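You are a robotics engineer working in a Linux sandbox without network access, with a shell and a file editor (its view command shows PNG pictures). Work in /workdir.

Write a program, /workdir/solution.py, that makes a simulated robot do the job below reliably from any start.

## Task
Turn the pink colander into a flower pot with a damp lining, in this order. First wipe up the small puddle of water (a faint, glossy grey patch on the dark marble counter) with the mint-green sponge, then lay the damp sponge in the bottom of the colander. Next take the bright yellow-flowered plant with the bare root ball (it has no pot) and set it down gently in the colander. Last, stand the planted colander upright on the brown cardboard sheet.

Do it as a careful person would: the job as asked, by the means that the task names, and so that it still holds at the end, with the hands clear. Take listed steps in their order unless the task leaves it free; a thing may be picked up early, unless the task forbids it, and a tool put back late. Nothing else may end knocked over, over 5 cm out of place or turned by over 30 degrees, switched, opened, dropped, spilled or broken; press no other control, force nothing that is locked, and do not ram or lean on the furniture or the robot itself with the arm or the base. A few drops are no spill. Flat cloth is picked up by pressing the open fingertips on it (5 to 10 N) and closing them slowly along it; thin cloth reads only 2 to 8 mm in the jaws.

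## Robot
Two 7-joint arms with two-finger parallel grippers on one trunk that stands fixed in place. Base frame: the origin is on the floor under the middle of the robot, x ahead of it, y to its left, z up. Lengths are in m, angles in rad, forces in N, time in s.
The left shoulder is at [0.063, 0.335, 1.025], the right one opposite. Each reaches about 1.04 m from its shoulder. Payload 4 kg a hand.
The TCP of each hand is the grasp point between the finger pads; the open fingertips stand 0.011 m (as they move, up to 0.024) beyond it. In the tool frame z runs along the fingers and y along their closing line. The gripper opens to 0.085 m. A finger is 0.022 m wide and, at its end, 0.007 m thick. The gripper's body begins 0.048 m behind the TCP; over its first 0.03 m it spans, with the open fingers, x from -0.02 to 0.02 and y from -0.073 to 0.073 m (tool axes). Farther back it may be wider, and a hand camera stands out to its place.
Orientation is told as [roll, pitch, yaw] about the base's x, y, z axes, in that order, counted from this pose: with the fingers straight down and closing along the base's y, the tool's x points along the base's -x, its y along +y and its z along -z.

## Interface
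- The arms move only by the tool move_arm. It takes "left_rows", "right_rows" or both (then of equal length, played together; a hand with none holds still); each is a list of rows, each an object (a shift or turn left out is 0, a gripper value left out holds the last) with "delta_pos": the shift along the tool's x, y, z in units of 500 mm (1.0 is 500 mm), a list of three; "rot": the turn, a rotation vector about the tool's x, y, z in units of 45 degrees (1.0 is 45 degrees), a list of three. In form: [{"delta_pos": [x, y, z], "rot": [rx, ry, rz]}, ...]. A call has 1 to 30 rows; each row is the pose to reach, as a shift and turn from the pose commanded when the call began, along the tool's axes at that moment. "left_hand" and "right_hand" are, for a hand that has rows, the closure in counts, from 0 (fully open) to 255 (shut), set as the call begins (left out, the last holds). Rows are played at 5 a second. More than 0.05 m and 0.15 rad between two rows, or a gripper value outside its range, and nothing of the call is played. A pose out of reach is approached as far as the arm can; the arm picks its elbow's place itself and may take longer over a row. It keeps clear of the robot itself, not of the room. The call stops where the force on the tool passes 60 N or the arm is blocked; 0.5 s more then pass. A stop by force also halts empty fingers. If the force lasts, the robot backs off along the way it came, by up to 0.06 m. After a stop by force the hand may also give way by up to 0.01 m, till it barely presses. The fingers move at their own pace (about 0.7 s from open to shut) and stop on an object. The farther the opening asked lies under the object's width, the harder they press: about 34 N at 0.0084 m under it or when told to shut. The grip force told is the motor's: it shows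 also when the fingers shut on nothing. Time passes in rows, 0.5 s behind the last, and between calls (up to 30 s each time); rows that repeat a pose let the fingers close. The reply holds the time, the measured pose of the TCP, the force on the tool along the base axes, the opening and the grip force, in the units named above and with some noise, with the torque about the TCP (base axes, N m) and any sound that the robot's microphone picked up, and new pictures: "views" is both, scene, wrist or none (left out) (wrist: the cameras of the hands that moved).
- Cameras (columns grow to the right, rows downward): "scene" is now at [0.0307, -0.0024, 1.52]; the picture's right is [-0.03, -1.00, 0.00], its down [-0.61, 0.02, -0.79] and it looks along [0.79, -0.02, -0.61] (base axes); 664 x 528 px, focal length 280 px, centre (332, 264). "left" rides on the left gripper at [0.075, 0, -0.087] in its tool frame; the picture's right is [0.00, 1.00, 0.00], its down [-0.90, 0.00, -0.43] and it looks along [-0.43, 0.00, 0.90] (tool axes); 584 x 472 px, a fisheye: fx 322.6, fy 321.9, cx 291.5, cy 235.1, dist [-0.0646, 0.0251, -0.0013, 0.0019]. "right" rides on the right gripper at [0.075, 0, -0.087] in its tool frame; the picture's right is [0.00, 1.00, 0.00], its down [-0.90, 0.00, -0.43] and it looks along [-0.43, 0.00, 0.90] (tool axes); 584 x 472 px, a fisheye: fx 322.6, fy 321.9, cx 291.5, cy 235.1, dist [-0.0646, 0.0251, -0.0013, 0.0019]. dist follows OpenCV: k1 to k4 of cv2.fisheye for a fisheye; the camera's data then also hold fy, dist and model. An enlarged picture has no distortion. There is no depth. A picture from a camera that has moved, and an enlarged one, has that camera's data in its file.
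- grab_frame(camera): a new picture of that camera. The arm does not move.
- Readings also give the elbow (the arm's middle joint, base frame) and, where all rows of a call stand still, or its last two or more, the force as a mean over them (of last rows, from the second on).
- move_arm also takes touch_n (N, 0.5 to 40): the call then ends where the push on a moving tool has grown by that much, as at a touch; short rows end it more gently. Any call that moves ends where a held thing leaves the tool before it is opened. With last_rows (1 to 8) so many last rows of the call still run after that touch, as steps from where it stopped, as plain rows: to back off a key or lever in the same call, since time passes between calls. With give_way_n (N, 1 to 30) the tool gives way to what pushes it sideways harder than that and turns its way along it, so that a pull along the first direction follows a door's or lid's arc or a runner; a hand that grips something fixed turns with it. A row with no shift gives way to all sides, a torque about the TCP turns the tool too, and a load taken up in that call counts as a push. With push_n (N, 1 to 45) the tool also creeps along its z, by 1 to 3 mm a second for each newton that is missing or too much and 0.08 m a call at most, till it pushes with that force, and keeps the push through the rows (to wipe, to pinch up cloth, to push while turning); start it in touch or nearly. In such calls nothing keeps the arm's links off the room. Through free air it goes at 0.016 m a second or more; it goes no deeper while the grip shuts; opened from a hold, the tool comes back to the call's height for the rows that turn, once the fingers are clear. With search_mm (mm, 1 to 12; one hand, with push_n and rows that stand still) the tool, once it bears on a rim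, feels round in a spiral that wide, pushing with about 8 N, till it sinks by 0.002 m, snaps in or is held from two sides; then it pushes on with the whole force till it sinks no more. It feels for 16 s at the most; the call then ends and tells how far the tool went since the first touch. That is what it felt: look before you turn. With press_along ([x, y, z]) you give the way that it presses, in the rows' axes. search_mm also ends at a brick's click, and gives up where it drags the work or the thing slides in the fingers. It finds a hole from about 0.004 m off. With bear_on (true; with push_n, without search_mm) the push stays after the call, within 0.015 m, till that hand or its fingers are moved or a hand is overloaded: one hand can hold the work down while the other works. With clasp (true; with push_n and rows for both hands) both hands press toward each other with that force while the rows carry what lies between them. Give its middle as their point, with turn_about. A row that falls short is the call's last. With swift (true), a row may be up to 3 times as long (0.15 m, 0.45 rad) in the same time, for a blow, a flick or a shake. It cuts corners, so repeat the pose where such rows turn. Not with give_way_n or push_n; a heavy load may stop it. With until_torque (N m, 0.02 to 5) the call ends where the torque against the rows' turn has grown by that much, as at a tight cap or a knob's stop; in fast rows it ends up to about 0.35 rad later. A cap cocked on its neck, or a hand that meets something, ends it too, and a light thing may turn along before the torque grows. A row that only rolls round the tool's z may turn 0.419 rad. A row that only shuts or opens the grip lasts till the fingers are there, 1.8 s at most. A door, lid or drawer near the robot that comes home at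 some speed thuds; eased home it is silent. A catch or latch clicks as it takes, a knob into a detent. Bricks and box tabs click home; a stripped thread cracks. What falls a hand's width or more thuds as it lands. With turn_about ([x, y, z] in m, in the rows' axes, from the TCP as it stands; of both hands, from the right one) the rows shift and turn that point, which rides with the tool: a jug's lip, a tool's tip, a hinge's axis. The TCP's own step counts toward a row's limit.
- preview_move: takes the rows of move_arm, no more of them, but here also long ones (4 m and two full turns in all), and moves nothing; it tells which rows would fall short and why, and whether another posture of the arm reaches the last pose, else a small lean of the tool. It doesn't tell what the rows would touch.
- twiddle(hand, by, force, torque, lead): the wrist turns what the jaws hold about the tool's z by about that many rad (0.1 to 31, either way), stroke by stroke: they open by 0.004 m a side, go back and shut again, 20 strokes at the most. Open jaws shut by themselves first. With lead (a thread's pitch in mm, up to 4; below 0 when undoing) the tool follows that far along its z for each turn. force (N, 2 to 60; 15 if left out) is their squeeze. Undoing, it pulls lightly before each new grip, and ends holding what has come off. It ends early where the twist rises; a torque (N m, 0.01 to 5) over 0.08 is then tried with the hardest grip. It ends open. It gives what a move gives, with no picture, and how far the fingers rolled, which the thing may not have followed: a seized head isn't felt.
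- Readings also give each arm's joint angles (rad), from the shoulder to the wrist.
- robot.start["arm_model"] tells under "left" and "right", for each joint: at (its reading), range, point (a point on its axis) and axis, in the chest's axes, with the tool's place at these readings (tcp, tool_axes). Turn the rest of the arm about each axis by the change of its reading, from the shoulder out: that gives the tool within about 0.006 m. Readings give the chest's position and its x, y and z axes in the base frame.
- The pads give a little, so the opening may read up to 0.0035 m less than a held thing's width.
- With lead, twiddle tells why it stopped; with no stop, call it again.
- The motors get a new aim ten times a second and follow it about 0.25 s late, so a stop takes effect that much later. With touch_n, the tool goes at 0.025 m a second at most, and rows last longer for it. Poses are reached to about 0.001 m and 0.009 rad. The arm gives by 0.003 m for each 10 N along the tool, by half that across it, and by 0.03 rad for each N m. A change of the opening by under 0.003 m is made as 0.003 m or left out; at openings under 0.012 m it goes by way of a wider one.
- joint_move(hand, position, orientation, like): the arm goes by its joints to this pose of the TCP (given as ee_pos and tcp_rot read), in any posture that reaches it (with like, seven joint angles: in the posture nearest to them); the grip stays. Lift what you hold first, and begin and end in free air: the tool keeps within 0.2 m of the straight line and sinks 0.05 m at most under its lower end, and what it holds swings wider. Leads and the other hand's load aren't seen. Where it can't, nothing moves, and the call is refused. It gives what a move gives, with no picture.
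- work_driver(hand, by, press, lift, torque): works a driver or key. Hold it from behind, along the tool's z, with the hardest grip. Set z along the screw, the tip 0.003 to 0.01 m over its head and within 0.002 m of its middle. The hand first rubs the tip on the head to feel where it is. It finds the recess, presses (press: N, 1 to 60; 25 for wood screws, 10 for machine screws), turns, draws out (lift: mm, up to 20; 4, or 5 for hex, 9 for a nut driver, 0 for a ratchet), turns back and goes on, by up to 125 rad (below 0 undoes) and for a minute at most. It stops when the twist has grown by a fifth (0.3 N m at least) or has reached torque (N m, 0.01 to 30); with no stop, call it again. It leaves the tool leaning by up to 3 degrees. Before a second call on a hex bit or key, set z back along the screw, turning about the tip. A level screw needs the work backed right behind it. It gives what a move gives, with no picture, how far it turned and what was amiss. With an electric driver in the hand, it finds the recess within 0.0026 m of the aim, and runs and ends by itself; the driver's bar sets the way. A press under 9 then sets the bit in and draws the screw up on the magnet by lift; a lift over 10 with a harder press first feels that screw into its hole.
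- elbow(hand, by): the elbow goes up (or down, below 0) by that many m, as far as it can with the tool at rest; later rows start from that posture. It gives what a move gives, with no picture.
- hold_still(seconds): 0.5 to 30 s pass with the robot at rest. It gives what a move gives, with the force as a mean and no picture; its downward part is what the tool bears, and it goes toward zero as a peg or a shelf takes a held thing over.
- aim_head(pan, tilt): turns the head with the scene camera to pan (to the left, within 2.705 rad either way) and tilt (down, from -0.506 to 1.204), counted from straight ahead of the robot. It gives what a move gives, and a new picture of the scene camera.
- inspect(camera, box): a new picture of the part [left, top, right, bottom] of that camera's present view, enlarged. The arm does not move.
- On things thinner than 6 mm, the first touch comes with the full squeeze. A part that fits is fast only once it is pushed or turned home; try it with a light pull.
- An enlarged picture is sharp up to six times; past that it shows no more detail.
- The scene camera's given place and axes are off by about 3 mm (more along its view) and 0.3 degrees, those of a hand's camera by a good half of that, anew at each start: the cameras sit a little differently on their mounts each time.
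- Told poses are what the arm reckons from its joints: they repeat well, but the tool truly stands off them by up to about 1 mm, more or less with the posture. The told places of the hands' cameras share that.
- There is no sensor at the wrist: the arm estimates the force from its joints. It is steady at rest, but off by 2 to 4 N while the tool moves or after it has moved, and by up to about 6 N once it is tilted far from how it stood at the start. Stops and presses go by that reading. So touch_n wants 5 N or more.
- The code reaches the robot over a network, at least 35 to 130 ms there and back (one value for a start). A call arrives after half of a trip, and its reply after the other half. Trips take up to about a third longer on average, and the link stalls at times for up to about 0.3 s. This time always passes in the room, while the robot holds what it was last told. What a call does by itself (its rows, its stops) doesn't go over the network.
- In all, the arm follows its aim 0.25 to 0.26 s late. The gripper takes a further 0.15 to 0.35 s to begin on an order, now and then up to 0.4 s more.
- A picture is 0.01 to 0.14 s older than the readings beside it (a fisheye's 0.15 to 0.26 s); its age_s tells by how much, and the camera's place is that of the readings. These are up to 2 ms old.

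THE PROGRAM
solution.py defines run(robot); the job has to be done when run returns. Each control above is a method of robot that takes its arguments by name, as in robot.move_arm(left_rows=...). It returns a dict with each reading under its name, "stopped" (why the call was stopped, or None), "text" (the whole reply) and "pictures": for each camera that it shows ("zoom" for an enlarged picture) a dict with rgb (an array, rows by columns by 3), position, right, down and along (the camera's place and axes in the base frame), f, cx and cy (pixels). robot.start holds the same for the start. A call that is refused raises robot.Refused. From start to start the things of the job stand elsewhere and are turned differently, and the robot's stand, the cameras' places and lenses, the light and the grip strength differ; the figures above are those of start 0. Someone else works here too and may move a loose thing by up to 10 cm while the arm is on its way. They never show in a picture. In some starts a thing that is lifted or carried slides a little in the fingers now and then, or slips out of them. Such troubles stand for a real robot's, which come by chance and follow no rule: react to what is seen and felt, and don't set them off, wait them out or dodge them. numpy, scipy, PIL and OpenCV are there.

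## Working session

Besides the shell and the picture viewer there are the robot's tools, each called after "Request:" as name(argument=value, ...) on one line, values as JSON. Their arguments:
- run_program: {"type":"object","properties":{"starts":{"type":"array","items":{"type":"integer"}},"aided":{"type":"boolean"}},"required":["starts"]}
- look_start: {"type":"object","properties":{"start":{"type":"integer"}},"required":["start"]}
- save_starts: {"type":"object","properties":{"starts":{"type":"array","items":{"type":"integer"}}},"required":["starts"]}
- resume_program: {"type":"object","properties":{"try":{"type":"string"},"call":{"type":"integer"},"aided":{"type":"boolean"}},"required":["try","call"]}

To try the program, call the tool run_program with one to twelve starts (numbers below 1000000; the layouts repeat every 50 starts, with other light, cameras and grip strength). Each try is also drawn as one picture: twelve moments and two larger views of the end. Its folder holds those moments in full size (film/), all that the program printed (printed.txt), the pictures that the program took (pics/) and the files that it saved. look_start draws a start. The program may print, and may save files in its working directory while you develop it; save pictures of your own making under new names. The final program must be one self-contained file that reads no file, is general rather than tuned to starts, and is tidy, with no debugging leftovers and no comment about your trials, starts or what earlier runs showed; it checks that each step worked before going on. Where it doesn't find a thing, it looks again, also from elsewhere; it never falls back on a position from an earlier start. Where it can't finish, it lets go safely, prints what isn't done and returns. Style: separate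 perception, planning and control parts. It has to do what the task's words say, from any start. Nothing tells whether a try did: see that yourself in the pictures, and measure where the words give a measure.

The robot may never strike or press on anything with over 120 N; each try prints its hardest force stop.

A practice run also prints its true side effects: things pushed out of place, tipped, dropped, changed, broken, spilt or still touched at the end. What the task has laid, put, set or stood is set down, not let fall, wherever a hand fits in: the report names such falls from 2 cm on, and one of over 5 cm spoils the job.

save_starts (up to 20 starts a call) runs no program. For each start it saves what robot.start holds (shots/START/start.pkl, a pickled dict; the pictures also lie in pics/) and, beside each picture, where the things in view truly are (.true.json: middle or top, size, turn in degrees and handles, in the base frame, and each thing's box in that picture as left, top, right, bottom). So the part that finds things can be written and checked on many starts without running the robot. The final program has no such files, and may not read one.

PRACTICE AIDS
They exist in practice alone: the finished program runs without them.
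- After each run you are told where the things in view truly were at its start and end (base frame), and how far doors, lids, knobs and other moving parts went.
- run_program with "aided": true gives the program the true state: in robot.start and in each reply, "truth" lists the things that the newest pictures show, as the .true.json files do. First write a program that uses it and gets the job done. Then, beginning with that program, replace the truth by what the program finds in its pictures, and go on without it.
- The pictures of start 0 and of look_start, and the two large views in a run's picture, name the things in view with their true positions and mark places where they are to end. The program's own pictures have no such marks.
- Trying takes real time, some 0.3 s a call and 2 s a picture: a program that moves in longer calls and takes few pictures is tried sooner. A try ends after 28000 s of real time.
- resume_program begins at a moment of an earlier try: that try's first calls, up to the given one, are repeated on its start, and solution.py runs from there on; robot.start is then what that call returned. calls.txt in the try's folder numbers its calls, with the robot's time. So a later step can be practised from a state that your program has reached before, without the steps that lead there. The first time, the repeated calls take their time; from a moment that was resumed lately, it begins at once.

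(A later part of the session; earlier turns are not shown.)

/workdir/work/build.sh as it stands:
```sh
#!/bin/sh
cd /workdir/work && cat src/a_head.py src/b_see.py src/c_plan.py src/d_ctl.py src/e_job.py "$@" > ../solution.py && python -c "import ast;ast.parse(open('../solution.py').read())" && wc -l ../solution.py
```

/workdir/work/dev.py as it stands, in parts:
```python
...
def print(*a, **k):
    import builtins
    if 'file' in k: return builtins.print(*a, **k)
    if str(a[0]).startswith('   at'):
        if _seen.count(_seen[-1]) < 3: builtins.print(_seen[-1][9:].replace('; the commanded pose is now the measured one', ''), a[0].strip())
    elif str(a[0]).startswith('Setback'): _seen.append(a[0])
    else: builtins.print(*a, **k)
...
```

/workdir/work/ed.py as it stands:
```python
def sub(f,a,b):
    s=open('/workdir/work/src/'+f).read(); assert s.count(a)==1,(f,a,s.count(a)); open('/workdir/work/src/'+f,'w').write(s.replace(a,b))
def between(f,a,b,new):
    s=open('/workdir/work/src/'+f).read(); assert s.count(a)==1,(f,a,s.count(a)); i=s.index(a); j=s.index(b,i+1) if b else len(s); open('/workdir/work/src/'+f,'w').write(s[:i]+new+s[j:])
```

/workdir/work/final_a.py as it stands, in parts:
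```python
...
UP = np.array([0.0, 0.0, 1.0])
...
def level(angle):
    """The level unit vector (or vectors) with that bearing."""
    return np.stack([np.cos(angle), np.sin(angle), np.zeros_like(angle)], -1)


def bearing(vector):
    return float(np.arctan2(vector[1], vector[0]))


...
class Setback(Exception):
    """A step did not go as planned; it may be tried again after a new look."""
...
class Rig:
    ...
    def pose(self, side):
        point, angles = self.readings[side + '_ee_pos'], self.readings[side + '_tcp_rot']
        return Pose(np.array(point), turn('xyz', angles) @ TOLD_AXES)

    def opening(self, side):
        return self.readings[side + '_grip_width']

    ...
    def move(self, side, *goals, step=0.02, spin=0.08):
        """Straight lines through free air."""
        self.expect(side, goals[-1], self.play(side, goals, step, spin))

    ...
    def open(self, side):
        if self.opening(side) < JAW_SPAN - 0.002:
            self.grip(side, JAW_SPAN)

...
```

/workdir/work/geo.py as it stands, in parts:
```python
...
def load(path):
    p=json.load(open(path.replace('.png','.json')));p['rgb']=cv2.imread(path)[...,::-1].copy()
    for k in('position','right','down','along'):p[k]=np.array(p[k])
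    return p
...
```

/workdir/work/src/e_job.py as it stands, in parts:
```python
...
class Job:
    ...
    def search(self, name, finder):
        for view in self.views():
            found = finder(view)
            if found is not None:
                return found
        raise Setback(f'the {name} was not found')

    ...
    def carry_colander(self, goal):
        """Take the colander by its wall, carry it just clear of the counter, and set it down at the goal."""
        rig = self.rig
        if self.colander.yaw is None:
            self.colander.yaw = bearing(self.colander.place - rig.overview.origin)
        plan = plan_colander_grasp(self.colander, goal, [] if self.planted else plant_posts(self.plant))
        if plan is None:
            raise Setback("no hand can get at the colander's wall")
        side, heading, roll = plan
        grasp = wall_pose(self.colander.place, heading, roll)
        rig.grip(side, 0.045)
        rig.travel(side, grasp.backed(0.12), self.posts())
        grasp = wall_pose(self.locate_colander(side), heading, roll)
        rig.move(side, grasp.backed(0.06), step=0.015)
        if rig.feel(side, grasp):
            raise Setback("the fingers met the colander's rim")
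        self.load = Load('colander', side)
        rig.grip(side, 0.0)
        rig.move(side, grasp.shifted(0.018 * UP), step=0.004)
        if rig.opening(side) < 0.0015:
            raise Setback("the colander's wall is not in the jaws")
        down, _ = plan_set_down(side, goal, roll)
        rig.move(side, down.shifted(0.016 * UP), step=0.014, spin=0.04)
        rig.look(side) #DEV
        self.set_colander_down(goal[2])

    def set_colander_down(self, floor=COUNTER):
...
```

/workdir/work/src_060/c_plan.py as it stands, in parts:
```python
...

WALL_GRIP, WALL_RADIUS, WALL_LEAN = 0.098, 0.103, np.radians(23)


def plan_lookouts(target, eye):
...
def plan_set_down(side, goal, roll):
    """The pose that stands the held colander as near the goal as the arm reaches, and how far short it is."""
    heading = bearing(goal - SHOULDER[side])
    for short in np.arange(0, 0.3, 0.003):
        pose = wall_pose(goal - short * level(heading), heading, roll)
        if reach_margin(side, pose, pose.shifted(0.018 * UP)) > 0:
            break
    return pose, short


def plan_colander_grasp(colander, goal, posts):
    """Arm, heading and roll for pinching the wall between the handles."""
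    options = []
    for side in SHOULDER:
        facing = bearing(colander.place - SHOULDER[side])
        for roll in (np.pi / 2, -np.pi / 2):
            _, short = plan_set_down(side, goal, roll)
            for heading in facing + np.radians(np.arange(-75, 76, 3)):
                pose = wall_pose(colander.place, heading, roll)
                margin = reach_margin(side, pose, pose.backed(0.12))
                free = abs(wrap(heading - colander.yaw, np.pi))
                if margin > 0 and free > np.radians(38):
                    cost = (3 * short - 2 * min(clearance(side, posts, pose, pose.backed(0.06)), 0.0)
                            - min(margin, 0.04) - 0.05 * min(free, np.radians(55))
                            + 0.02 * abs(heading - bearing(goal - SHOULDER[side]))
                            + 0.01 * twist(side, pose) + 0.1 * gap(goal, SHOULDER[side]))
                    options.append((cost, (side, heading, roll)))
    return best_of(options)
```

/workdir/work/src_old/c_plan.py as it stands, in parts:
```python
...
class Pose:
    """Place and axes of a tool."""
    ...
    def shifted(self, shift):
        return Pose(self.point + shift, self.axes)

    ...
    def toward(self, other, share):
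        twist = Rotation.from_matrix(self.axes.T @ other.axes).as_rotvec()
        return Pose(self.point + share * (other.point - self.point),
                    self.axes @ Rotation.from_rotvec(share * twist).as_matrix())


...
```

View /workdir/work/a.png

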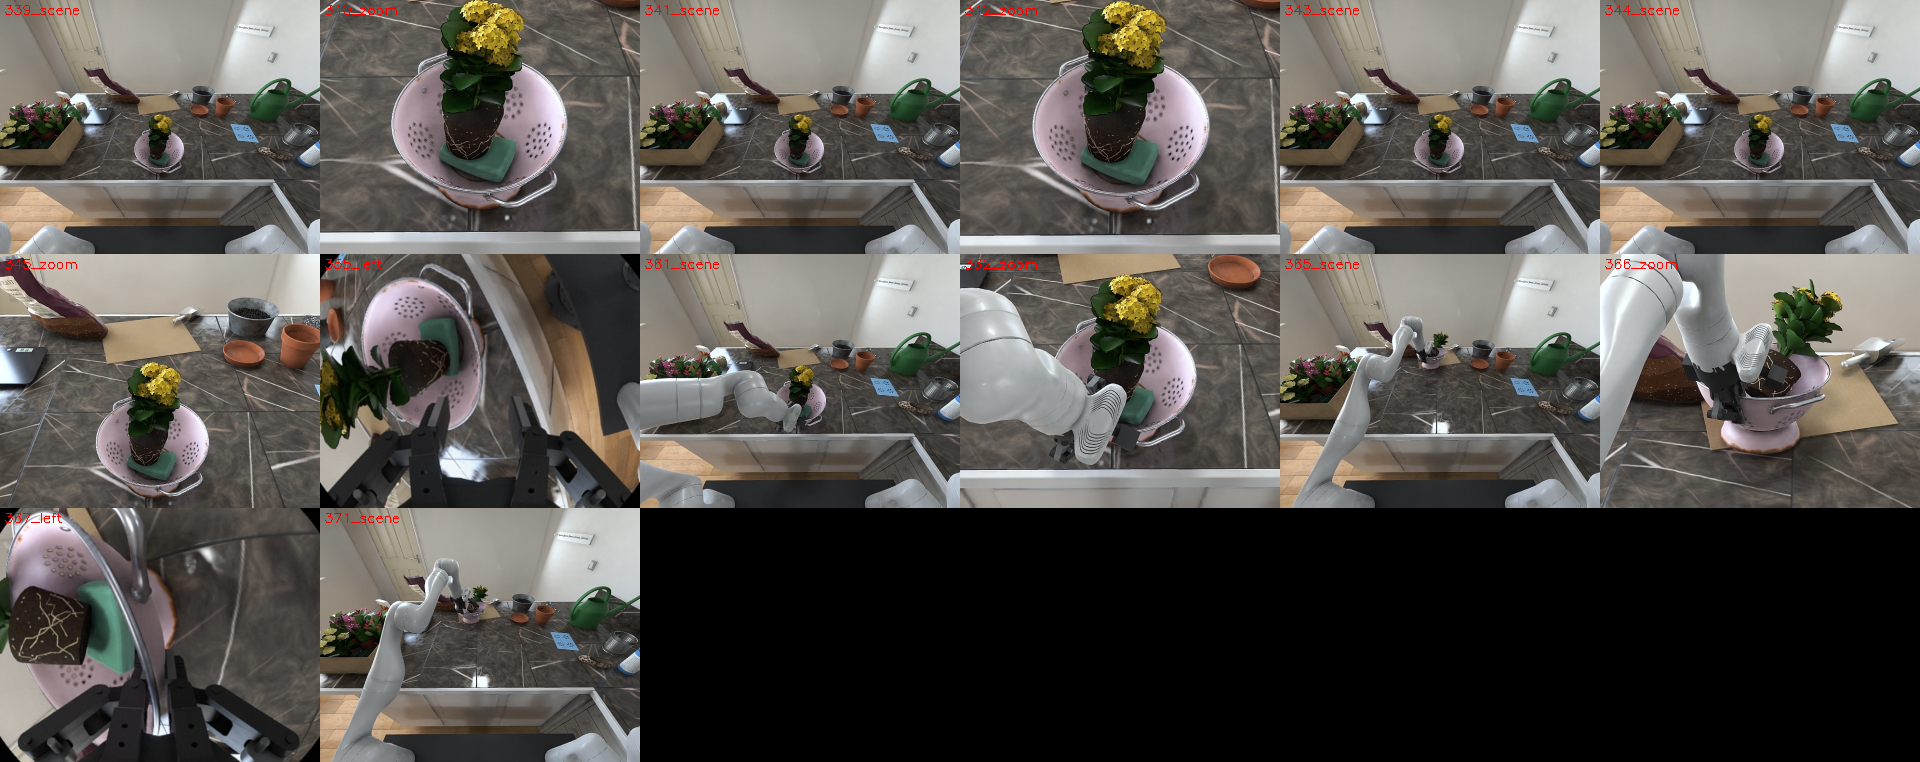

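```bash
cd /workdir/work; cat > t39.py <<'EOF'
import glob,re,sys
rows=[]
for d in sorted(glob.glob('/workdir/runs/0*_start*')):
    if int(d.split('/')[-1][:3])<int(sys.argv[1]): continue
    try: L=open(d+'/trace.txt').read().split('\n')
    except Exception: continue
    cur=[]
    for l in L+['0 0 x']:
        m=re.search(r'^\d+ \S+ (stand|fetch)\S*carry_colander move_arm (\w) \[(.*?)\] F \[(.*?)\] w (\S+) g (\S+).*?co\[(.*?)\] (\S+) t(\d+) ye\[(.*?)\] \S+ t(\d+)',l)
        if m and float(m[6])>5: cur.append(m)
        elif cur and 'move_arm' not in l or (cur and m is None):
            rows.append((float(cur[0][6]),d.split('/')[-1],cur[0][1],cur[0][2],' '.join(f"w{float(c[5])*1e3:.1f}/c{c[9]}/z{float(c[7].split(',')[2])-.976:.3f}/p{c[11]}" for c in cur))); cur=[]
for r in sorted(rows): print(*r)
EOF
python t39.py 45
```

```text
16.6 055_start52 stand l w3.6/c0/z0.004/p3 w6.1/c2/z0.021/p1 w6.1/c3/z0.013/p1
17.0 051_start2 stand l w3.2/c2/z0.002/p7 w5.2/c1/z0.014/p0 w5.2/c1/z0.017/p1 w5.2/c2/z0.013/p1
17.5 055_start52 stand l w4.3/c1/z0.001/p5 w6.1/c1/z0.016/p3 w7.9/c4/z0.009/p10 w8.6/c5/z0.010/p8
18.1 045_start2 stand l w3.2/c1/z0.001/p4 w5.2/c1/z0.014/p1 w5.2/c1/z0.017/p2 w5.2/c2/z0.014/p2
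18.4 055_start54 stand l w3.2/c1/z0.002/p7 w4.8/c1/z0.017/p6 w4.8/c1/z0.018/p6 w4.8/c1/z0.017/p6
18.7 054_start62 stand l w3.9/c1/z0.001/p7 w5.3/c1/z0.014/p8 w5.6/c1/z0.019/p8
19.4 046_start25 stand l w4.6/c1/z0.001/p3 w5.6/c1/z0.019/p3 w5.9/c1/z0.019/p3 w5.9/c1/z0.017/p4
19.6 050_start25 stand l w4.9/c0/z0.000/p4 w5.3/c1/z0.020/p4 w5.6/c1/z0.021/p4 w5.6/c0/z0.020/p4
20.3 050_start26 stand l w4.8/c1/z0.001/p3 w5.4/c1/z0.020/p3 w6.1/c1/z0.021/p3
20.9 050_start11 stand l w4.5/c1/z0.001/p3 w4.8/c2/z0.021/p4 w5.8/c1/z0.019/p3
21.0 050_start29 stand r w3.2/c1/z0.001/p4 w3.5/c2/z0.021/p4 w3.5/c2/z0.022/p4
21.0 062_start33 stand l w3.5/c0/z0.001/p9 w4.1/c1/z0.022/p7
21.1 062_start33 stand l w9.2/c6/z0.010/p58 w8.9/c6/z0.010/p58
21.8 055_start55 stand r w3.5/c0/z0.000/p2 w3.5/c2/z0.020/p0 w3.5/c1/z0.024/p1
22.0 050_start20 stand l w3.1/c1/z0.001/p6 w3.6/c2/z0.021/p5 w5.3/c1/z0.017/p7
22.1 045_start13 stand l w3.6/c1/z0.001/p4 w3.6/c2/z0.022/p3 w3.6/c2/z0.020/p3
22.4 060_start112 stand l w4.4/c0/z0.000/p4 w4.7/c1/z0.019/p3 w4.4/c1/z0.013/p3 w4.4/c1/z0.011/p4
22.5 055_start55 stand r w4.3/c1/z0.005/p1 w4.3/c1/z0.022/p2 w4.3/c1/z0.020/p2
22.6 046_start22 stand l w4.9/c1/z0.001/p5 w4.9/c1/z0.019/p5 w4.9/c1/z0.023/p5
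22.8 046_start20 stand l w3.6/c1/z0.001/p5 w4.1/c1/z0.020/p6 w4.1/c1/z0.018/p6
23.0 056_start112 stand l w4.7/c1/z0.001/p1 w4.7/c2/z0.020/p2 w4.7/c1/z0.025/p2 w4.7/c1/z0.020/p1
24.3 046_start18 stand r w3.6/c1/z0.001/p6 w3.6/c2/z0.021/p7 w3.6/c1/z0.020/p7
24.3 050_start21 stand l w3.5/c0/z0.001/p11 w3.5/c2/z0.022/p12 w3.5/c1/z0.022/p12
25.0 054_start70 stand l w5.6/c0/z0.000/p4 w5.6/c1/z0.022/p4 w5.6/c1/z0.019/p4
25.4 055_start66 stand l w4.6/c1/z0.001/p5 w4.9/c1/z0.021/p5 w4.9/c2/z0.024/p5 w4.9/c1/z0.020/p5
25.7 046_start21 stand l w4.7/c0/z0.000/p4 w4.7/c1/z0.022/p5 w4.7/c0/z0.021/p4
25.9 054_start75 stand l w4.8/c1/z0.001/p2 w4.8/c2/z0.021/p3 w4.8/c2/z0.024/p3 w4.8/c2/z0.021/p3
26.2 045_start15 stand l w4.0/c1/z0.002/p5 w4.0/c2/z0.019/p4 w3.2/c2/z0.021/p5
26.7 060_start108 stand l w4.0/c1/z0.001/p8 w4.0/c1/z0.021/p8 w3.6/c2/z0.022/p8 w3.6/c1/z0.021/p8
27.2 054_start63 stand l w4.1/c0/z0.000/p2 w4.3/c1/z0.020/p2 w4.3/c1/z0.020/p2
27.5 055_start59 stand l w4.3/c1/z0.001/p3 w4.3/c2/z0.020/p3 w4.3/c2/z0.020/p4 w4.3/c1/z0.021/p2
28.3 045_start6 stand l w4.6/c1/z0.001/p2 w4.6/c2/z0.022/p1 w4.6/c2/z0.023/p1
28.3 051_start6 stand l w4.6/c1/z0.001/p2 w4.9/c2/z0.021/p2 w4.9/c1/z0.024/p2
28.8 054_start60 stand l w4.9/c1/z0.001/p4 w4.9/c2/z0.023/p4 w4.9/c2/z0.024/p4 w4.9/c1/z0.022/p4
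29.0 046_start28 stand l w3.6/c1/z0.002/p2 w3.6/c1/z0.019/p2 w3.6/c2/z0.020/p2
29.9 054_start67 stand r w3.9/c0/z0.000/p5 w3.9/c1/z0.022/p6 w4.5/c1/z0.022/p6
30.2 045_start5 stand r w3.6/c0/z0.000/p4 w3.6/c2/z0.022/p5 w3.6/c1/z0.020/p5
30.2 050_start3 fetch l w3.1/c1/z0.005/p6 w3.1/c3/z0.025/p6 w3.1/c2/z0.019/p5
30.2 051_start0 stand l w3.2/c0/z0.001/p4 w3.6/c2/z0.021/p4 w3.6/c1/z0.024/p5 w3.6/c1/z0.022/p4
30.2 053_start5 stand r w3.6/c0/z0.001/p5 w3.6/c2/z0.022/p6 w3.6/c1/z0.023/p6
30.3 045_start0 stand l w3.2/c0/z0.001/p5 w3.2/c2/z0.022/p4 w3.2/c2/z0.022/p4 w3.2/c1/z0.021/p4
30.7 050_start12 stand l w4.4/c1/z0.001/p2 w4.4/c2/z0.022/p2 w4.4/c2/z0.024/p2
31.1 050_start14 fetch l w3.5/c0/z0.004/p42 w3.5/c2/z0.025/p40 w3.5/c1/z0.018/p41 w3.5/c2/z0.019/p41
31.5 050_start17 stand r w3.6/c1/z0.001/p6 w3.6/c2/z0.023/p8 w3.2/c3/z0.023/p8
32.0 045_start14 stand l w4.0/c1/z0.001/p4 w4.0/c2/z0.021/p3 w4.0/c1/z0.020/p4 w4.0/c1/z0.020/p4
32.1 051_start5 fetch r w4.8/c1/z0.005/p42 w4.8/c1/z0.022/p42 w4.8/c1/z0.018/p42
32.2 050_start14 stand l w4.5/c1/z0.001/p6 w4.8/c2/z0.022/p5 w4.0/c2/z0.022/p7 w4.0/c2/z0.019/p7
32.4 046_start17 stand r w4.9/c0/z0.000/p5 w4.9/c2/z0.021/p7 w4.0/c3/z0.024/p8
32.4 051_start5 stand r w4.8/c1/z0.001/p42 w5.1/c2/z0.021/p41 w5.1/c2/z0.023/p41
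32.5 050_start14 stand l w4.5/c1/z0.001/p8 w4.5/c2/z0.020/p7 w5.1/c1/z0.021/p41 w5.1/c1/z0.018/p42
32.6 055_start50 stand r w3.7/c0/z0.004/p2 w4.1/c1/z0.025/p2 w3.3/c2/z0.019/p3
32.7 045_start16 stand l w4.8/c1/z0.001/p2 w4.8/c2/z0.020/p4 w4.8/c2/z0.025/p4
32.7 051_start9 stand l w4.4/c0/z0.000/p7 w4.4/c2/z0.020/p6 w4.4/c1/z0.021/p6
32.8 060_start118 stand r w3.1/c0/z0.001/p4 w3.6/c2/z0.023/p5 w3.6/c2/z0.024/p4
32.9 045_start9 stand l w4.8/c0/z0.000/p5 w4.8/c2/z0.022/p3 w4.8/c2/z0.021/p4
32.9 050_start3 stand l w4.8/c0/z0.000/p6 w4.8/c2/z0.023/p7 w4.8/c1/z0.021/p6
32.9 055_start58 stand l w4.7/c0/z0.001/p5 w4.7/c2/z0.023/p6 w4.7/c2/z0.022/p6
33.0 045_start1 stand l w3.4/c1/z0.001/p4 w3.4/c2/z0.021/p4 w3.4/c1/z0.019/p3
33.1 046_start23 stand r w3.2/c1/z0.002/p4 w3.2/c3/z0.022/p5 w3.2/c2/z0.020/p4
33.2 055_start50 stand r w4.1/c0/z0.000/p3 w4.4/c2/z0.021/p4 w4.4/c1/z0.020/p3
33.4 056_start101 stand l w4.0/c1/z0.001/p4 w4.3/c1/z0.020/p3 w4.3/c1/z0.020/p3
33.6 046_start24 stand r w4.3/c1/z0.001/p5 w4.3/c2/z0.022/p6 w4.8/c1/z0.020/p5
33.7 050_start3 stand l w5.3/c0/z0.000/p6 w5.3/c2/z0.022/p6 w5.3/c1/z0.023/p6
33.8 051_start1 stand l w3.0/c1/z0.001/p4 w3.0/c2/z0.021/p5 w3.0/c2/z0.023/p4
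33.9 051_start8 stand l w4.0/c0/z0.000/p3 w4.0/c1/z0.021/p3 w4.0/c1/z0.019/p3 w4.0/c0/z0.021/p2
34.2 054_start64 stand l w4.9/c1/z0.001/p6 w4.9/c2/z0.022/p7 w4.9/c2/z0.023/p7 w4.9/c1/z0.021/p7
34.8 045_start8 stand l w4.0/c0/z0.000/p3 w4.5/c1/z0.021/p4 w4.5/c1/z0.023/p4 w4.5/c1/z0.019/p4
34.8 060_start104 stand l w4.8/c1/z0.001/p4 w4.8/c2/z0.020/p5 w4.8/c1/z0.021/p4 w4.8/c1/z0.022/p4
34.8 060_start122 stand l w4.4/c1/z0.001/p2 w4.4/c2/z0.021/p3 w4.8/c1/z0.022/p2 w4.8/c1/z0.020/p2
35.0 054_start61 stand l w4.8/c1/z0.001/p5 w4.8/c2/z0.021/p5 w4.8/c2/z0.024/p7 w4.8/c1/z0.020/p6
35.2 054_start76 stand r w4.9/c0/z0.000/p4 w4.9/c1/z0.022/p4 w4.9/c1/z0.022/p4
36.4 050_start7 stand l w4.0/c1/z0.001/p2 w4.0/c2/z0.019/p1 w4.0/c1/z0.020/p1 w4.0/c1/z0.023/p1
37.7 060_start115 stand l w4.3/c0/z0.000/p5 w4.3/c2/z0.023/p3 w4.7/c2/z0.023/p4
37.8 054_start65 stand l w4.8/c0/z0.001/p3 w4.8/c2/z0.022/p2 w4.4/c2/z0.024/p2
38.8 051_start4 stand l w4.8/c0/z0.001/p3 w4.8/c2/z0.021/p5 w4.8/c2/z0.023/p4 w4.8/c1/z0.022/p4
39.1 046_start27 stand l w3.2/c1/z0.002/p13 w3.2/c3/z0.021/p15 w3.2/c2/z0.018/p14
39.3 045_start4 stand l w4.8/c1/z0.001/p2 w4.8/c2/z0.022/p4 w4.8/c2/z0.023/p3 w4.8/c1/z0.021/p3
39.3 054_start53 stand l w4.8/c0/z0.000/p4 w5.1/c2/z0.022/p3 w5.1/c1/z0.022/p3 w5.1/c1/z0.021/p3
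39.3 055_start51 stand l w4.0/c1/z0.001/p5 w4.0/c2/z0.020/p6 w4.0/c1/z0.018/p6
39.4 054_start78 stand l w3.2/c1/z0.001/p6 w3.6/c2/z0.022/p4 w3.6/c2/z0.022/p5
39.5 055_start51 stand l w3.6/c1/z0.001/p4 w3.6/c0/z0.012/p42 w3.2/c3/z0.026/p38 w3.2/c1/z0.013/p40
41.1 055_start51 fetch l w5.2/c0/z0.004/p41 w5.2/c2/z0.026/p40 w4.3/c2/z0.022/p40 w4.3/c1/z0.016/p40
41.4 046_start19 stand l w4.3/c1/z0.001/p2 w4.3/c2/z0.020/p3 w4.3/c2/z0.024/p3
42.4 055_start56 stand r w3.8/c1/z0.001/p3 w4.5/c2/z0.022/p5 w4.5/c2/z0.023/p4
42.5 050_start10 stand l w4.3/c1/z0.002/p3 w4.3/c2/z0.019/p3 w4.7/c3/z0.026/p4 w4.7/c2/z0.019/p3
43.0 055_start56 stand l w4.8/c0/z0.004/p3 w4.8/c2/z0.024/p4 w4.8/c2/z0.022/p3
```

```bash
cd /workdir/work; cat > /tmp/e.py <<'EOF'
from ed import *
sub('c_plan.py','''WALL_GRIP, WALL_RADIUS, WALL_LEAN = 0.098, 0.103, np.radians(23)
''','''WALL_GRIP, WALL_RADIUS, WALL_LEAN = 0.098, 0.103, np.radians(23)
PAD_LENGTH = 0.036              # the lever by which a sagging colander prises the jaws apart
''')
sub('c_plan.py','''def plan_colander_grasp(''','''def colander_way(grasp, down):
    """Stops and paces of the held colander: up in stages, high enough to clear the cardboard's edge, and across."""
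    lift = [(grasp.shifted(height * UP), 0.003) for height in (0.008, 0.018, 0.032)]
    across = [(grasp.toward(down, share).shifted(0.032 * UP), 0.01) for share in (0.33, 0.67)]
    return lift + across + [(down.shifted(0.018 * UP), 0.01)]


def levelled(pose, prised):
    """The pose tipped back by the sag of a colander that has prised the jaws this far apart."""
    sideways = level(bearing(pose.axes[:, 2]) + np.pi / 2)
    back = Rotation.from_rotvec(-np.clip(prised / PAD_LENGTH, 0, 0.2) * sideways)
    return Pose(pose.point, back.as_matrix() @ pose.axes)


def plan_colander_grasp(''')
between('e_job.py','''        rig.move(side, grasp.shifted(0.018 * UP), step=0.004)''','''        self.set_colander_down(goal[2])''','''        shut = rig.opening(side)
        for stop, pace in colander_way(grasp, plan_set_down(side, goal, roll)[0]):
            rig.move(side, levelled(stop, rig.opening(side) - shut), step=pace, spin=0.025)
            if rig.opening(side) < 0.0015:
                raise Setback("the colander's wall is not in the jaws")
''')
sub('e_job.py','carry it just clear of the counter, and set','carry it low over the counter, and set')
EOF
PYTHONPATH=. python /tmp/e.py; ./build.sh dev.py; sed -n '/def carry_colander/,/def stand/p' src/e_job.py
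```

```text
1727 ../solution.py
    def carry_colander(self, goal):
        """Take the colander by its wall, carry it low over the counter, and set it down at the goal."""
        rig = self.rig
        if self.colander.yaw is None:
            self.colander.yaw = bearing(self.colander.place - rig.overview.origin)
        plan = plan_colander_grasp(self.colander, goal, [] if self.planted else plant_posts(self.plant))
        if plan is None:
            raise Setback("no hand can get at the colander's wall")
        side, heading, roll = plan
        grasp = wall_pose(self.colander.place, heading, roll)
        rig.grip(side, 0.045)
        rig.travel(side, grasp.backed(0.12), self.posts())
        grasp = wall_pose(self.locate_colander(side), heading, roll)
        rig.move(side, grasp.backed(0.06), step=0.015)
        if rig.feel(side, grasp):
            raise Setback("the fingers met the colander's rim")
        self.load = Load('colander', side)
        rig.grip(side, 0.0)
        shut = rig.opening(side)
        for stop, pace in colander_way(grasp, plan_set_down(side, goal, roll)[0]):
            rig.move(side, levelled(stop, rig.opening(side) - shut), step=pace, spin=0.025)
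            if rig.opening(side) < 0.0015:
                raise Setback("the colander's wall is not in the jaws")
        self.set_colander_down(goal[2])

    def set_colander_down(self, floor=COUNTER):
        rig, side = self.rig, self.load.side
        pose = rig.pose(side)
        rig.feel(side, pose.raised_to(floor + WALL_GRIP - 0.002), touch=9)
        rig.grip(side, 0.04)
        self.load, self.lining_yaw = None, None
        self.colander = Spot(at_height(pose.point + WALL_RADIUS * level(bearing(pose.axes[:, 2])), floor))
        self.plant = resting_plant(self.colander.place, np.zeros(2), self.colander.place)
        rig.move(side, rig.pose(side).backed(0.08), step=0.012)

    def stand(self):
```

Request:
run_program(starts=[33,52,2,54,62,25], aided=true)

```text
start 33: the program ran to its end; ended at 252 s after 130 calls; force stops 0; side effects: none; picture: runs/063_start33/film.png
truly, at the start (base frame, m): mint sponge middle [0.45, -0.37, 0.922]; colander middle [0.421, 0.004, 0.976], turned -178.0 degrees; yellow kalanchoe middle [0.39, 0.332, 1.023], turned 121.0 degrees; spray card top [0.816, 0.018, 0.913], turned 90.0 degrees
truly, at the end (base frame, m): mint sponge middle [0.821, 0.024, 0.961]; colander middle [0.823, 0.021, 0.98], turned -153.0 degrees; yellow kalanchoe middle [0.817, 0.005, 1.083], turned 159.0 degrees; spray card top [0.816, 0.018, 0.913], turned 90.0 degrees; lid middle [0.41, -0.8, 1.087], turned 90.0 degrees; rain boot middle [0.18, -0.95, 1.096], turned -70.0 degrees; spray paint can middle [0.41, -0.8, 0.998], turned 90.0 degrees; cream kalanchoe middle [0.451, 0.698, 1.032], turned 90.0 degrees; orange mini rose middle [0.453, 0.818, 1.043], turned 90.0 degrees; nursery pot middle [0.464,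 0.696, 0.958], turned 90.0 degrees; nursery pot middle [0.464, 0.585, 0.958], turned 90.0 degrees; nursery pot middle [0.464, 0.807, 0.958], turned 90.0 degrees; leopard print shoe middle [0.46, -0.66, 0.931], turned 65.0 degrees; flower box middle [0.525, 0.696, 0.979], turned 90.0 degrees
truly, parts that move: plant mister trigger turns from 0 (shut) to 20 (open) degrees: -0 at the start, -0 to -0 on the way, -0 at the end
The job is done.
steps wipe line pot stand
END min[0.821, 0.024, 0.961] tNone col[0.823, 0.021, 0.98] t0 yel[0.817, 0.005, 1.083] t6

start 52: the program ran to its end; ended at 547 s after 266 calls; force stops 0; side effects: none; picture: runs/063_start52/film.png
truly, at the start (base frame, m): mint sponge middle [0.5, -0.37, 0.922]; colander middle [0.442, -0.058, 0.976], turned -89.0 degrees; yellow kalanchoe middle [0.506, 0.363, 1.023], turned 27.0 degrees; spray card top [0.848, 0.17, 0.913], turned 84.0 degrees
truly, at the end (base frame, m): mint sponge middle [0.856, 0.17, 0.961]; colander middle [0.856, 0.171, 0.98], turned -92.0 degrees; yellow kalanchoe middle [0.84, 0.183, 1.083], turned 57.0 degrees; spray card top [0.861, 0.174, 0.913], turned 86.0 degrees; lid middle [0.46, -0.8, 1.087], turned 90.0 degrees; rain boot middle [0.23, -0.95, 1.096], turned -70.0 degrees; spray paint can middle [0.46, -0.8, 0.998], turned 90.0 degrees; cream kalanchoe middle [0.501, 0.698, 1.032], turned 90.0 degrees; nursery pot middle [0.514, 0.696, 0.958], turned 90.0 degrees
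truly, parts that move: plant mister trigger turns from 0 (shut) to 20 (open) degrees: -0 at the start, -0 to -0 on the way, -0 at the end; kitchen scale tare button slides from 0 (shut) to 2 (open) mm: -0 at the start, -0 to -0 on the way, -0 at the end
the plant has slid in the jaws. at 72 pot.check_plant
the plant has slid in the jaws. at 106 pot.check_plant
The job is done.
steps wipe line pot retreat pot retreat pot retreat pot retreat pot stand
END min[0.856, 0.17, 0.961] tNone col[0.856, 0.171, 0.98] t0 yel[0.84, 0.183, 1.083] t3

start 2: the program ran to its end; ended at 253 s after 128 calls; force stops 0; side effects: none; picture: runs/063_start2/film.png
truly, at the start (base frame, m): mint sponge middle [0.5, -0.37, 0.922]; colander middle [0.442, -0.058, 0.976], turned -89.0 degrees; yellow kalanchoe middle [0.506, 0.363, 1.023], turned 27.0 degrees; spray card top [0.848, 0.17, 0.913], turned 84.0 degrees
truly, at the end (base frame, m): mint sponge middle [0.85, 0.169, 0.961]; colander middle [0.851, 0.171, 0.98], turned -92.0 degrees; yellow kalanchoe middle [0.837, 0.186, 1.083], turned 47.0 degrees; spray card top [0.848, 0.17, 0.913], turned 84.0 degrees; lid middle [0.46, -0.8, 1.087], turned 90.0 degrees; rain boot middle [0.23, -0.95, 1.096], turned -70.0 degrees; spray paint can middle [0.46, -0.8, 0.998], turned 90.0 degrees; cream kalanchoe middle [0.501, 0.698, 1.032], turned 90.0 degrees; orange mini rose middle [0.503, 0.818, 1.043], turned 90.0 degrees; nursery pot middle [0.514, 0.696, 0.958], turned 90.0 degrees
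truly, parts that move: plant mister trigger turns from 0 (shut) to 20 (open) degrees: -0 at the start, -0 to -0 on the way, -0 at the end; kitchen scale tare button slides from 0 (shut) to 2 (open) mm: -0 at the start, -0 to -0 on the way, -0 at the end
The job is done.
steps wipe line pot stand
END min[0.85, 0.169, 0.961] tNone col[0.851, 0.171, 0.98] t0 yel[0.837, 0.186, 1.083] t3

start 54: the program ran to its end; ended at 263 s after 129 calls; force stops 0; side effects: none; picture: runs/063_start54/film.png
truly, at the start (base frame, m): mint sponge middle [0.55, -0.37, 0.922]; colander middle [0.507, 0.029, 0.976], turned -81.0 degrees; yellow kalanchoe middle [0.482, 0.351, 1.023], turned -26.0 degrees; spray card top [0.89, 0.2, 0.913], turned 172.0 degrees
truly, at the end (base frame, m): mint sponge middle [0.899, 0.201, 0.961]; colander middle [0.898, 0.198, 0.98], turned -81.0 degrees; yellow kalanchoe middle [0.903, 0.211, 1.085], turned -21.0 degrees; spray card top [0.89, 0.2, 0.913], turned 173.0 degrees; rain boot middle [0.28, -0.95, 1.096], turned -70.0 degrees; lid middle [0.51, -0.8, 1.087], turned 90.0 degrees; spray paint can middle [0.51, -0.8, 0.998], turned 90.0 degrees; cream kalanchoe middle [0.551, 0.698, 1.032], turned 90.0 degrees
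truly, parts that move: kitchen scale tare button slides from 0 (shut) to 2 (open) mm: -0 at the start, -0 to -0 on the way, -0 at the end; plant mister trigger turns from 0 (shut) to 20 (open) degrees: -0 at the start, -0 to -0 on the way, -0 at the end
The job is done.
steps wipe line pot stand
END min[0.899, 0.201, 0.961] tNone col[0.898, 0.198, 0.98] t0 yel[0.903, 0.211, 1.085] t6

start 62: the program ran to its end; ended at 254 s after 131 calls; force stops 0; side effects: none; picture: runs/063_start62/film.png
truly, at the start (base frame, m): mint sponge middle [0.45, -0.37, 0.922]; colander middle [0.428, 0.026, 0.976], turned 77.0 degrees; yellow kalanchoe middle [0.507, 0.42, 1.023], turned -108.0 degrees; spray card top [0.805, 0.102, 0.913], turned 91.0 degrees
truly, at the end (base frame, m): mint sponge middle [0.811, 0.112, 0.961]; colander middle [0.812, 0.113, 0.98], turned 78.0 degrees; yellow kalanchoe middle [0.833, 0.108, 1.083], turned -99.0 degrees; spray card top [0.805, 0.102, 0.913], turned 91.0 degrees; lid middle [0.41, -0.8, 1.087], turned 90.0 degrees; rain boot middle [0.18, -0.95, 1.096], turned -70.0 degrees; spray paint can middle [0.41, -0.8, 0.998], turned 90.0 degrees; cream kalanchoe middle [0.451, 0.698, 1.032], turned 90.0 degrees; nursery pot middle [0.464, 0.696, 0.958], turned 90.0 degrees; nursery pot middle [0.464, 0.585, 0.958], turned 90.0 degrees; leopard print shoe middle [0.46, -0.66, 0.931], turned 65.0 degrees; flower box middle [0.525, 0.696, 0.979], turned 90.0 degrees
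truly, parts that move: plant mister trigger turns from 0 (shut) to 20 (open) degrees: -0 at the start, -0 to -0 on the way, -0 at the end
The job is done.
steps wipe line pot stand
END min[0.811, 0.112, 0.961] tNone col[0.812, 0.113, 0.98] t0 yel[0.833, 0.108, 1.083] t4

start 25: the program ran to its end; ended at 503 s after 247 calls; force stops 0; side effects: none; picture: runs/063_start25/film.png
truly, at the start (base frame, m): mint sponge middle [0.45, -0.37, 0.922]; colander middle [0.402, -0.074, 0.976], turned 94.0 degrees; yellow kalanchoe middle [0.501, 0.379, 1.023], turned 42.0 degrees; spray card top [0.811, 0.11, 0.913], turned 77.0 degrees
truly, at the end (base frame, m): mint sponge middle [0.803, 0.108, 0.96]; colander middle [0.804, 0.107, 0.98], turned 95.0 degrees; yellow kalanchoe middle [0.789, 0.113, 1.084], turned 73.0 degrees; spray card top [0.811, 0.11, 0.913], turned 77.0 degrees; lid middle [0.41, -0.8, 1.087], turned 90.0 degrees; rain boot middle [0.18, -0.95, 1.096], turned -70.0 degrees; spray paint can middle [0.41, -0.8, 0.998], turned 90.0 degrees; cream kalanchoe middle [0.451, 0.698, 1.032], turned 90.0 degrees; orange mini rose middle [0.453, 0.818, 1.043], turned 90.0 degrees; nursery pot middle [0.464, 0.696, 0.958], turned 90.0 degrees; nursery pot middle [0.464, 0.585, 0.958], turned 90.0 degrees; nursery pot middle [0.464, 0.807, 0.958], turned 90.0 degrees; leopard print shoe middle [0.46, -0.66, 0.931], turned 65.0 degrees; flower box middle [0.525, 0.696, 0.979], turned 90.0 degrees
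truly, parts that move: plant mister trigger turns from 0 (shut) to 20 (open) degrees: -0 at the start, -0 to -0 on the way, -0 at the end; kitchen scale tare button slides from 0 (shut) to 2 (open) mm: -0 at the start, -0 to -0 on the way, -0 at the end
stopped in row 7 (right hand): the held thing left the tool. at 74 pot
the plant has slid in the jaws. at 117 pot.check_plant
the plant has slid in the jaws. at 156 pot.check_plant
The job is done.
steps wipe line pot retreat pot retreat pot retreat pot stand
END min[0.803, 0.108, 0.96] tNone col[0.804, 0.107, 0.98] t0 yel[0.789, 0.113, 1.084] t4
```

```bash
cd /workdir/work; python t39.py 63; grep -n "carry_colander" ../runs/063_start52/trace.txt | grep move_arm | sed 's/q \[[^]]*\]//' | cut -c1-240; python - <<'EOF'
import json
L=json.load(open('/workdir/runs/063_start52/piclog.json'))
last=None
for l in L:
    s=l['truth'].get('spray card'); c=s and (s.get('top'),s.get('yaw'))
    if c!=last: print(l['n'],l['tag'],c)
    last=c
EOF
```

```text
16.0 063_start52 stand l w3.2/c2/z0.002/p6 w4.7/c2/z0.002/p3 w5.8/c1/z0.022/p6 w5.8/c2/z0.034/p6 w6.5/c1/z0.033/p5 w6.5/c2/z0.035/p6 w8.6/c3/z0.007/p3
17.1 063_start2 stand l w3.2/c1/z0.002/p5 w4.8/c1/z0.002/p2 w5.2/c3/z0.024/p8 w5.2/c2/z0.035/p8 w5.2/c2/z0.037/p8 w5.2/c2/z0.035/p8 w5.2/c2/z0.022/p8
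20.0 063_start62 stand l w4.5/c0/z0.001/p4 w5.3/c1/z0.004/p5 w5.6/c2/z0.024/p3 w5.6/c2/z0.035/p3 w5.9/c1/z0.036/p3 w5.9/c1/z0.035/p3 w5.9/c2/z0.023/p3
20.2 063_start25 stand l w4.9/c1/z0.001/p4 w5.3/c1/z0.008/p3 w5.3/c2/z0.021/p4 w5.3/c1/z0.035/p4 w5.6/c1/z0.035/p3 w5.6/c1/z0.036/p3 w5.6/c1/z0.025/p4
20.2 063_start54 stand l w4.8/c1/z0.002/p7 w4.8/c1/z0.004/p7 w5.2/c3/z0.024/p8 w5.2/c2/z0.035/p8 w5.2/c2/z0.036/p8 w5.2/c2/z0.035/p7 w5.2/c2/z0.023/p7
21.6 063_start33 stand l w4.3/c1/z0.001/p5 w4.3/c2/z0.012/p6 w4.3/c2/z0.020/p6 w4.3/c1/z0.034/p6 w4.3/c1/z0.036/p6 w4.3/c1/z0.035/p6 w4.3/c1/z0.022/p6
277:239 487.2 stand.carry_colander move_arm l [0.2186, 0.6859, 1.28] F [-0.1, -0.9, 0.2] w 0.0454 g 0.1  | co[0.438, -0.064, 0.976] -89.0 t0 ye[0.422, -0.053, 1.08] 60.0 t3
282:244 497.7 stand.carry_colander move_arm l [0.3123, -0.0418, 1.0631] F [0.7, -1.8, 0.5] w 0.0454 g 0.1  | co[0.438, -0.064, 0.976] -89.0 t0 ye[0.422, -0.053, 1.08] 60.0 t3
283:245 501.0 stand.carry_colander move_arm l [0.335, -0.0474, 1.008] F [0.9, -1.3, 1.7] w 0.0454 g 0.1  | co[0.438, -0.064, 0.976] -89.0 t0 ye[0.422, -0.053, 1.08] 60.0 t3
284:246 503.0 stand.carry_colander move_arm l [0.3353, -0.047, 1.0078] F [1.8, 1.0, 2.8] w 0.0032 g 16.0  | co[0.436, -0.068, 0.978] -91.0 t2 ye[0.414, -0.055, 1.081] 58.0 t6
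285:247 504.1 stand.carry_colander move_arm l [0.3351, -0.0465, 1.0132] F [0.3, -1.0, -5.6] w 0.0047 g 18.7  | co[0.435, -0.067, 0.978] -91.0 t2 ye[0.418, -0.055, 1.082] 58.0 t3
286:248 506.1 stand.carry_colander move_arm l [0.3339, -0.0473, 1.0289] F [0.2, -1.2, -7.2] w 0.0058 g 19.2  | co[0.435, -0.069, 0.998] -91.0 t1 ye[0.413, -0.055, 1.101] 58.0 t6
287:249 507.8 stand.carry_colander move_arm l [0.3356, -0.0473, 1.0399] F [0.4, 0.1, -7.8] w 0.0058 g 18.9  | co[0.437, -0.068, 1.01] -91.0 t2 ye[0.414, -0.055, 1.113] 58.0 t6
288:250 512.7 stand.carry_colander move_arm l [0.4722, 0.0327, 1.0422] F [-0.4, -1.9, -6.4] w 0.0065 g 19.4  | co[0.575, 0.012, 1.009] -91.0 t1 ye[0.554, 0.024, 1.112] 58.0 t5
289:251 517.0 stand.carry_colander move_arm l [0.6141, 0.1151, 1.0427] F [-0.2, -1.3, -6.3] w 0.0065 g 19.2  | co[0.717, 0.093, 1.011] -92.0 t2 ye[0.695, 0.106, 1.114] 58.0 t6
290:252 521.2 stand.carry_colander move_arm l [0.7509, 0.1949, 1.0291] F [0.3, -1.9, -5.7] w 0.0086 g 19.7  | co[0.853, 0.171, 0.983] -92.0 t3 ye[0.848, 0.18, 1.087] 56.0 t3
291:253 523.0 stand.carry_colander.set_colander_down move_arm l [0.7502, 0.1953, 1.021] F [0.8, 0.2, -3.0] w 0.0072 g 19.4  | co[0.855, 0.172, 0.981] -92.0 t1 ye[0.836, 0.185, 1.084] 57.0 t5 STOP stopped in row 6 (left hand): the force on t
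292:254 525.7 stand.carry_colander.set_colander_down move_arm l [0.7512, 0.1947, 1.0201] F [-0.2, -1.4, 1.5] w 0.04 g 0.1  | co[0.856, 0.171, 0.98] -92.0 t0 ye[0.84, 0.183, 1.083] 57.0 t3
293:255 528.0 stand.carry_colander.set_colander_down move_arm l [0.7139, 0.202, 1.0915] F [0.9, -0.6, 0.8] w 0.04 g 0.1  | co[0.856, 0.171, 0.98] -92.0 t0 ye[0.84, 0.183, 1.083] 57.0 t3
4 survey.search.views ([0.848, 0.17, 0.913], 84.0)
259 survey.search.views ([0.861, 0.174, 0.913], 86.0)
```

```bash
cd /workdir/work; cat > /tmp/e.py <<'EOF'
from ed import *
sub('c_plan.py','''PAD_LENGTH = 0.036 ''','''COLANDER_LIFT = 0.034           # clears the cardboard's edge even if the colander sags in the jaws
PAD_LENGTH = 0.036 ''')
between('c_plan.py','def colander_way(','def levelled','''def colander_way(grasp, down):
    """Stops and paces of the held colander: up, and then across, each in three gentle stages."""
    lift = [(grasp.shifted(share * COLANDER_LIFT * UP), 0.003) for share in (0.25, 0.55, 1.0)]
    return lift + [(grasp.toward(down, share).shifted(COLANDER_LIFT * UP), 0.01) for share in (0.33, 0.67, 1.0)]


''')
sub('c_plan.py','pose.shifted(0.018 * UP)) > 0','pose.shifted(COLANDER_LIFT * UP)) > 0')
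EOF
PYTHONPATH=. python /tmp/e.py
cat > x15.py <<'EOF'

# harness: tip the carried colander once so that the plant falls away from the hand
_way = colander_way; _once = []
def colander_way(grasp, down):
    w = _way(grasp, down)
    if not _once:
        _once.append(1)
        p = w[2][0].shifted(0.03 * UP)
        q = Pose(p.point, Rotation.from_rotvec(0.3 * level(bearing(p.axes[:, 2]) + np.pi / 2)).as_matrix() @ p.axes)
        w[3:3] = [(p, 0.003), (q, 0.003), (p, 0.003), w[2]]
    return w
EOF
./build.sh dev.py x7.py x15.py; grep -n "stand" ../runs/063_start52/trace.txt | head -1 | cut -c1-100;  grep -n "stand" ../runs/063_start2/trace.txt | head -1 | cut -c1-100; grep "survey" ../runs/063_start52/trace.txt | tail -9 | cut -c1-60; grep "survey" ../runs/063_start2/trace.txt | tail -9 | cut -c1-60
```

```text
1752 ../solution.py
277:239 487.2 stand.carry_colander move_arm l [0.2186, 0.6859, 1.28] F [-0.1, -0.9, 0.2] w 0.0454 g 
115:101 193.2 stand.carry_colander move_arm l [0.2186, 0.6863, 1.2796] F [-1.0, -0.8, 1.0] w 0.0452 
227 466.2 survey.clear_hands joint_move r [0.1988, -0.7168, 
228 467.8 survey.clear_hands joint_move r [0.219, -0.6863, 1
229 468.9 survey.search.views aim_head
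230 None survey inspect
256 531.1 survey.clear_hands joint_move l [0.5101, 0.5649, 1
257 534.1 survey.clear_hands joint_move l [0.2182, 0.6861, 1
258 536.1 survey.clear_hands move_arm l [0.2184, 0.6861, 1.2
259 537.1 survey.search.views aim_head
260 None survey inspect
89 172.4 survey.clear_hands joint_move r [0.1986, -0.7171, 1
90 174.0 survey.clear_hands joint_move r [0.2184, -0.6862, 1
91 175.1 survey.search.views aim_head
92 None survey inspect
118 237.7 survey.clear_hands joint_move l [0.5114, 0.5647, 1
119 240.7 survey.clear_hands joint_move l [0.2177, 0.6862, 1
120 242.8 survey.clear_hands move_arm l [0.2188, 0.6863, 1.2
121 243.9 survey.search.views aim_head
122 None survey inspect
```

Request:
resume_program(try="063_start2", call=90, aided=true)

```text
start 2: the program ran to its end; ended at 625 s after 208 calls; force stops 0; side effects: none; picture: runs/064_start2/film.png
truly, at the start (base frame, m): mint sponge middle [0.5, -0.37, 0.922]; colander middle [0.442, -0.058, 0.976], turned -89.0 degrees; yellow kalanchoe middle [0.506, 0.363, 1.023], turned 27.0 degrees; spray card top [0.848, 0.17, 0.913], turned 84.0 degrees
truly, at the end (base frame, m): mint sponge middle [0.849, 0.171, 0.961]; colander middle [0.85, 0.172, 0.98], turned -110.0 degrees; yellow kalanchoe middle [0.836, 0.165, 1.084], turned 119.0 degrees; spray card top [0.848, 0.17, 0.913], turned 84.0 degrees; lid middle [0.46, -0.8, 1.087], turned 90.0 degrees; rain boot middle [0.23, -0.95, 1.096], turned -70.0 degrees; spray paint can middle [0.46, -0.8, 0.998], turned 90.0 degrees; cream kalanchoe middle [0.501, 0.698, 1.032], turned 90.0 degrees; orange mini rose middle [0.503, 0.818, 1.043], turned 90.0 degrees; nursery pot middle [0.514, 0.696, 0.958], turned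 90.0 degrees
truly, parts that move: plant mister trigger turns from 0 (shut) to 20 (open) degrees: -0 at the start, -0 to -0 on the way, -0 at the end; kitchen scale tare button slides from 0 (shut) to 2 (open) mm: -0 at the start, -0 to -0 on the way, -0 at the end
The job is done.
steps stand fetch raise_plant line pot stand
END min[0.849, 0.171, 0.961] tNone col[0.85, 0.172, 0.98] t0 yel[0.836, 0.165, 1.084] t1
```

Request:
resume_program(try="063_start52", call=228, aided=true)

```text
start 52: the program ran to its end; ended at 1869 s after 624 calls; force stops 0; side effects: spray card was pushed out of place; soil bag was pushed out of place; picture: runs/065_start52/film.png
truly, at the start (base frame, m): mint sponge middle [0.5, -0.37, 0.922]; colander middle [0.442, -0.058, 0.976], turned -89.0 degrees; yellow kalanchoe middle [0.506, 0.363, 1.023], turned 27.0 degrees; spray card top [0.848, 0.17, 0.913], turned 84.0 degrees
truly, at the end (base frame, m): mint sponge middle [0.937, 0.238, 0.962]; colander middle [0.937, 0.232, 0.98], turned -118.0 degrees; yellow kalanchoe middle [0.997, 0.21, 1.079], turned 50.0 degrees; lid middle [0.46, -0.8, 1.087], turned 90.0 degrees; rain boot middle [0.23, -0.95, 1.096], turned -70.0 degrees; spray paint can middle [0.46, -0.8, 0.998], turned 90.0 degrees; nursery pot middle [0.514, 0.696, 0.958], turned 90.0 degrees
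truly, parts that move: plant mister trigger turns from 0 (shut) to 20 (open) degrees: -0 at the start, -0 to -0 on the way, -0 at the end; kitchen scale tare button slides from 0 (shut) to 2 (open) mm: -0 at the start, -0 to -0 on the way, -0 at the end; left wall cupboard door turns from 0 (shut) to 108 (open) degrees: 0 at the start, 0 to 0 on the way, 0 at the end
the cardboard sheet was not found. at 309 search.views
the cardboard sheet was not found. at 330 search.views
Not done: stand the colander on the cardboard.
steps stand fetch raise_plant raise_plant line pot stand stand
END min[0.937, 0.238, 0.962] tNone col[0.937, 0.232, 0.98] t0 yel[0.997, 0.21, 1.079] t35
```

```bash
cd /workdir/work; python t39.py 64
```

```text
16.3 065_start52 stand l w3.2/c2/z0.002/p6 w4.7/c2/z0.002/p3 w6.1/c2/z0.022/p6 w6.1/c2/z0.037/p7 w6.1/c2/z0.067/p7 w11.5/c23/z0.026/p56 w14.0/c4/z0.052/p38 w14.0/c3/z0.023/p38 w14.0/c3/z0.024/p38 w16.6/c8/z0.010/p44 w16.6/c14/z0.015/p48
16.9 064_start2 stand l w3.2/c2/z0.002/p6 w4.8/c1/z0.002/p2 w5.6/c2/z0.024/p4 w5.6/c2/z0.036/p4 w5.6/c2/z0.067/p4 w9.6/c21/z0.027/p52 w11.6/c1/z0.062/p32 w11.6/c1/z0.034/p31 w11.6/c1/z0.035/p31 w11.6/c1/z0.037/p30 w11.6/c1/z0.038/p31
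17.2 064_start2 stand l w3.2/c2/z0.002/p4 w4.4/c1/z0.002/p1 w5.2/c1/z0.023/p4 w5.2/c2/z0.037/p4 w5.2/c2/z0.038/p4 w5.2/c2/z0.037/p4 w5.2/c2/z0.039/p4
17.6 065_start52 fetch l w4.3/c1/z0.002/p37 w6.1/c2/z0.003/p39 w11.9/c6/z0.011/p43 w11.9/c1/z0.035/p37 w11.9/c1/z0.034/p37 w11.9/c1/z0.031/p37 w13.3/c2/z0.024/p39
17.9 065_start52 stand l w4.7/c1/z0.005/p5 w6.1/c1/z0.006/p3 w11.5/c6/z0.011/p44 w14.4/c1/z0.032/p37 w14.4/c1/z0.031/p37 w14.4/c2/z0.030/p37 w14.4/c2/z0.029/p37
18.2 065_start52 stand l w4.7/c1/z0.001/p4 w6.1/c1/z0.002/p3 w6.5/c3/z0.024/p6 w6.8/c2/z0.037/p5 w7.2/c2/z0.036/p5 w7.6/c1/z0.037/p5 w7.9/c1/z0.039/p5
19.3 064_start2 fetch l w4.8/c0/z0.004/p32 w5.6/c3/z0.007/p34 w11.2/c7/z0.014/p39 w11.6/c0/z0.041/p31 w11.6/c1/z0.040/p31 w11.6/c1/z0.039/p31 w11.6/c1/z0.039/p31
```

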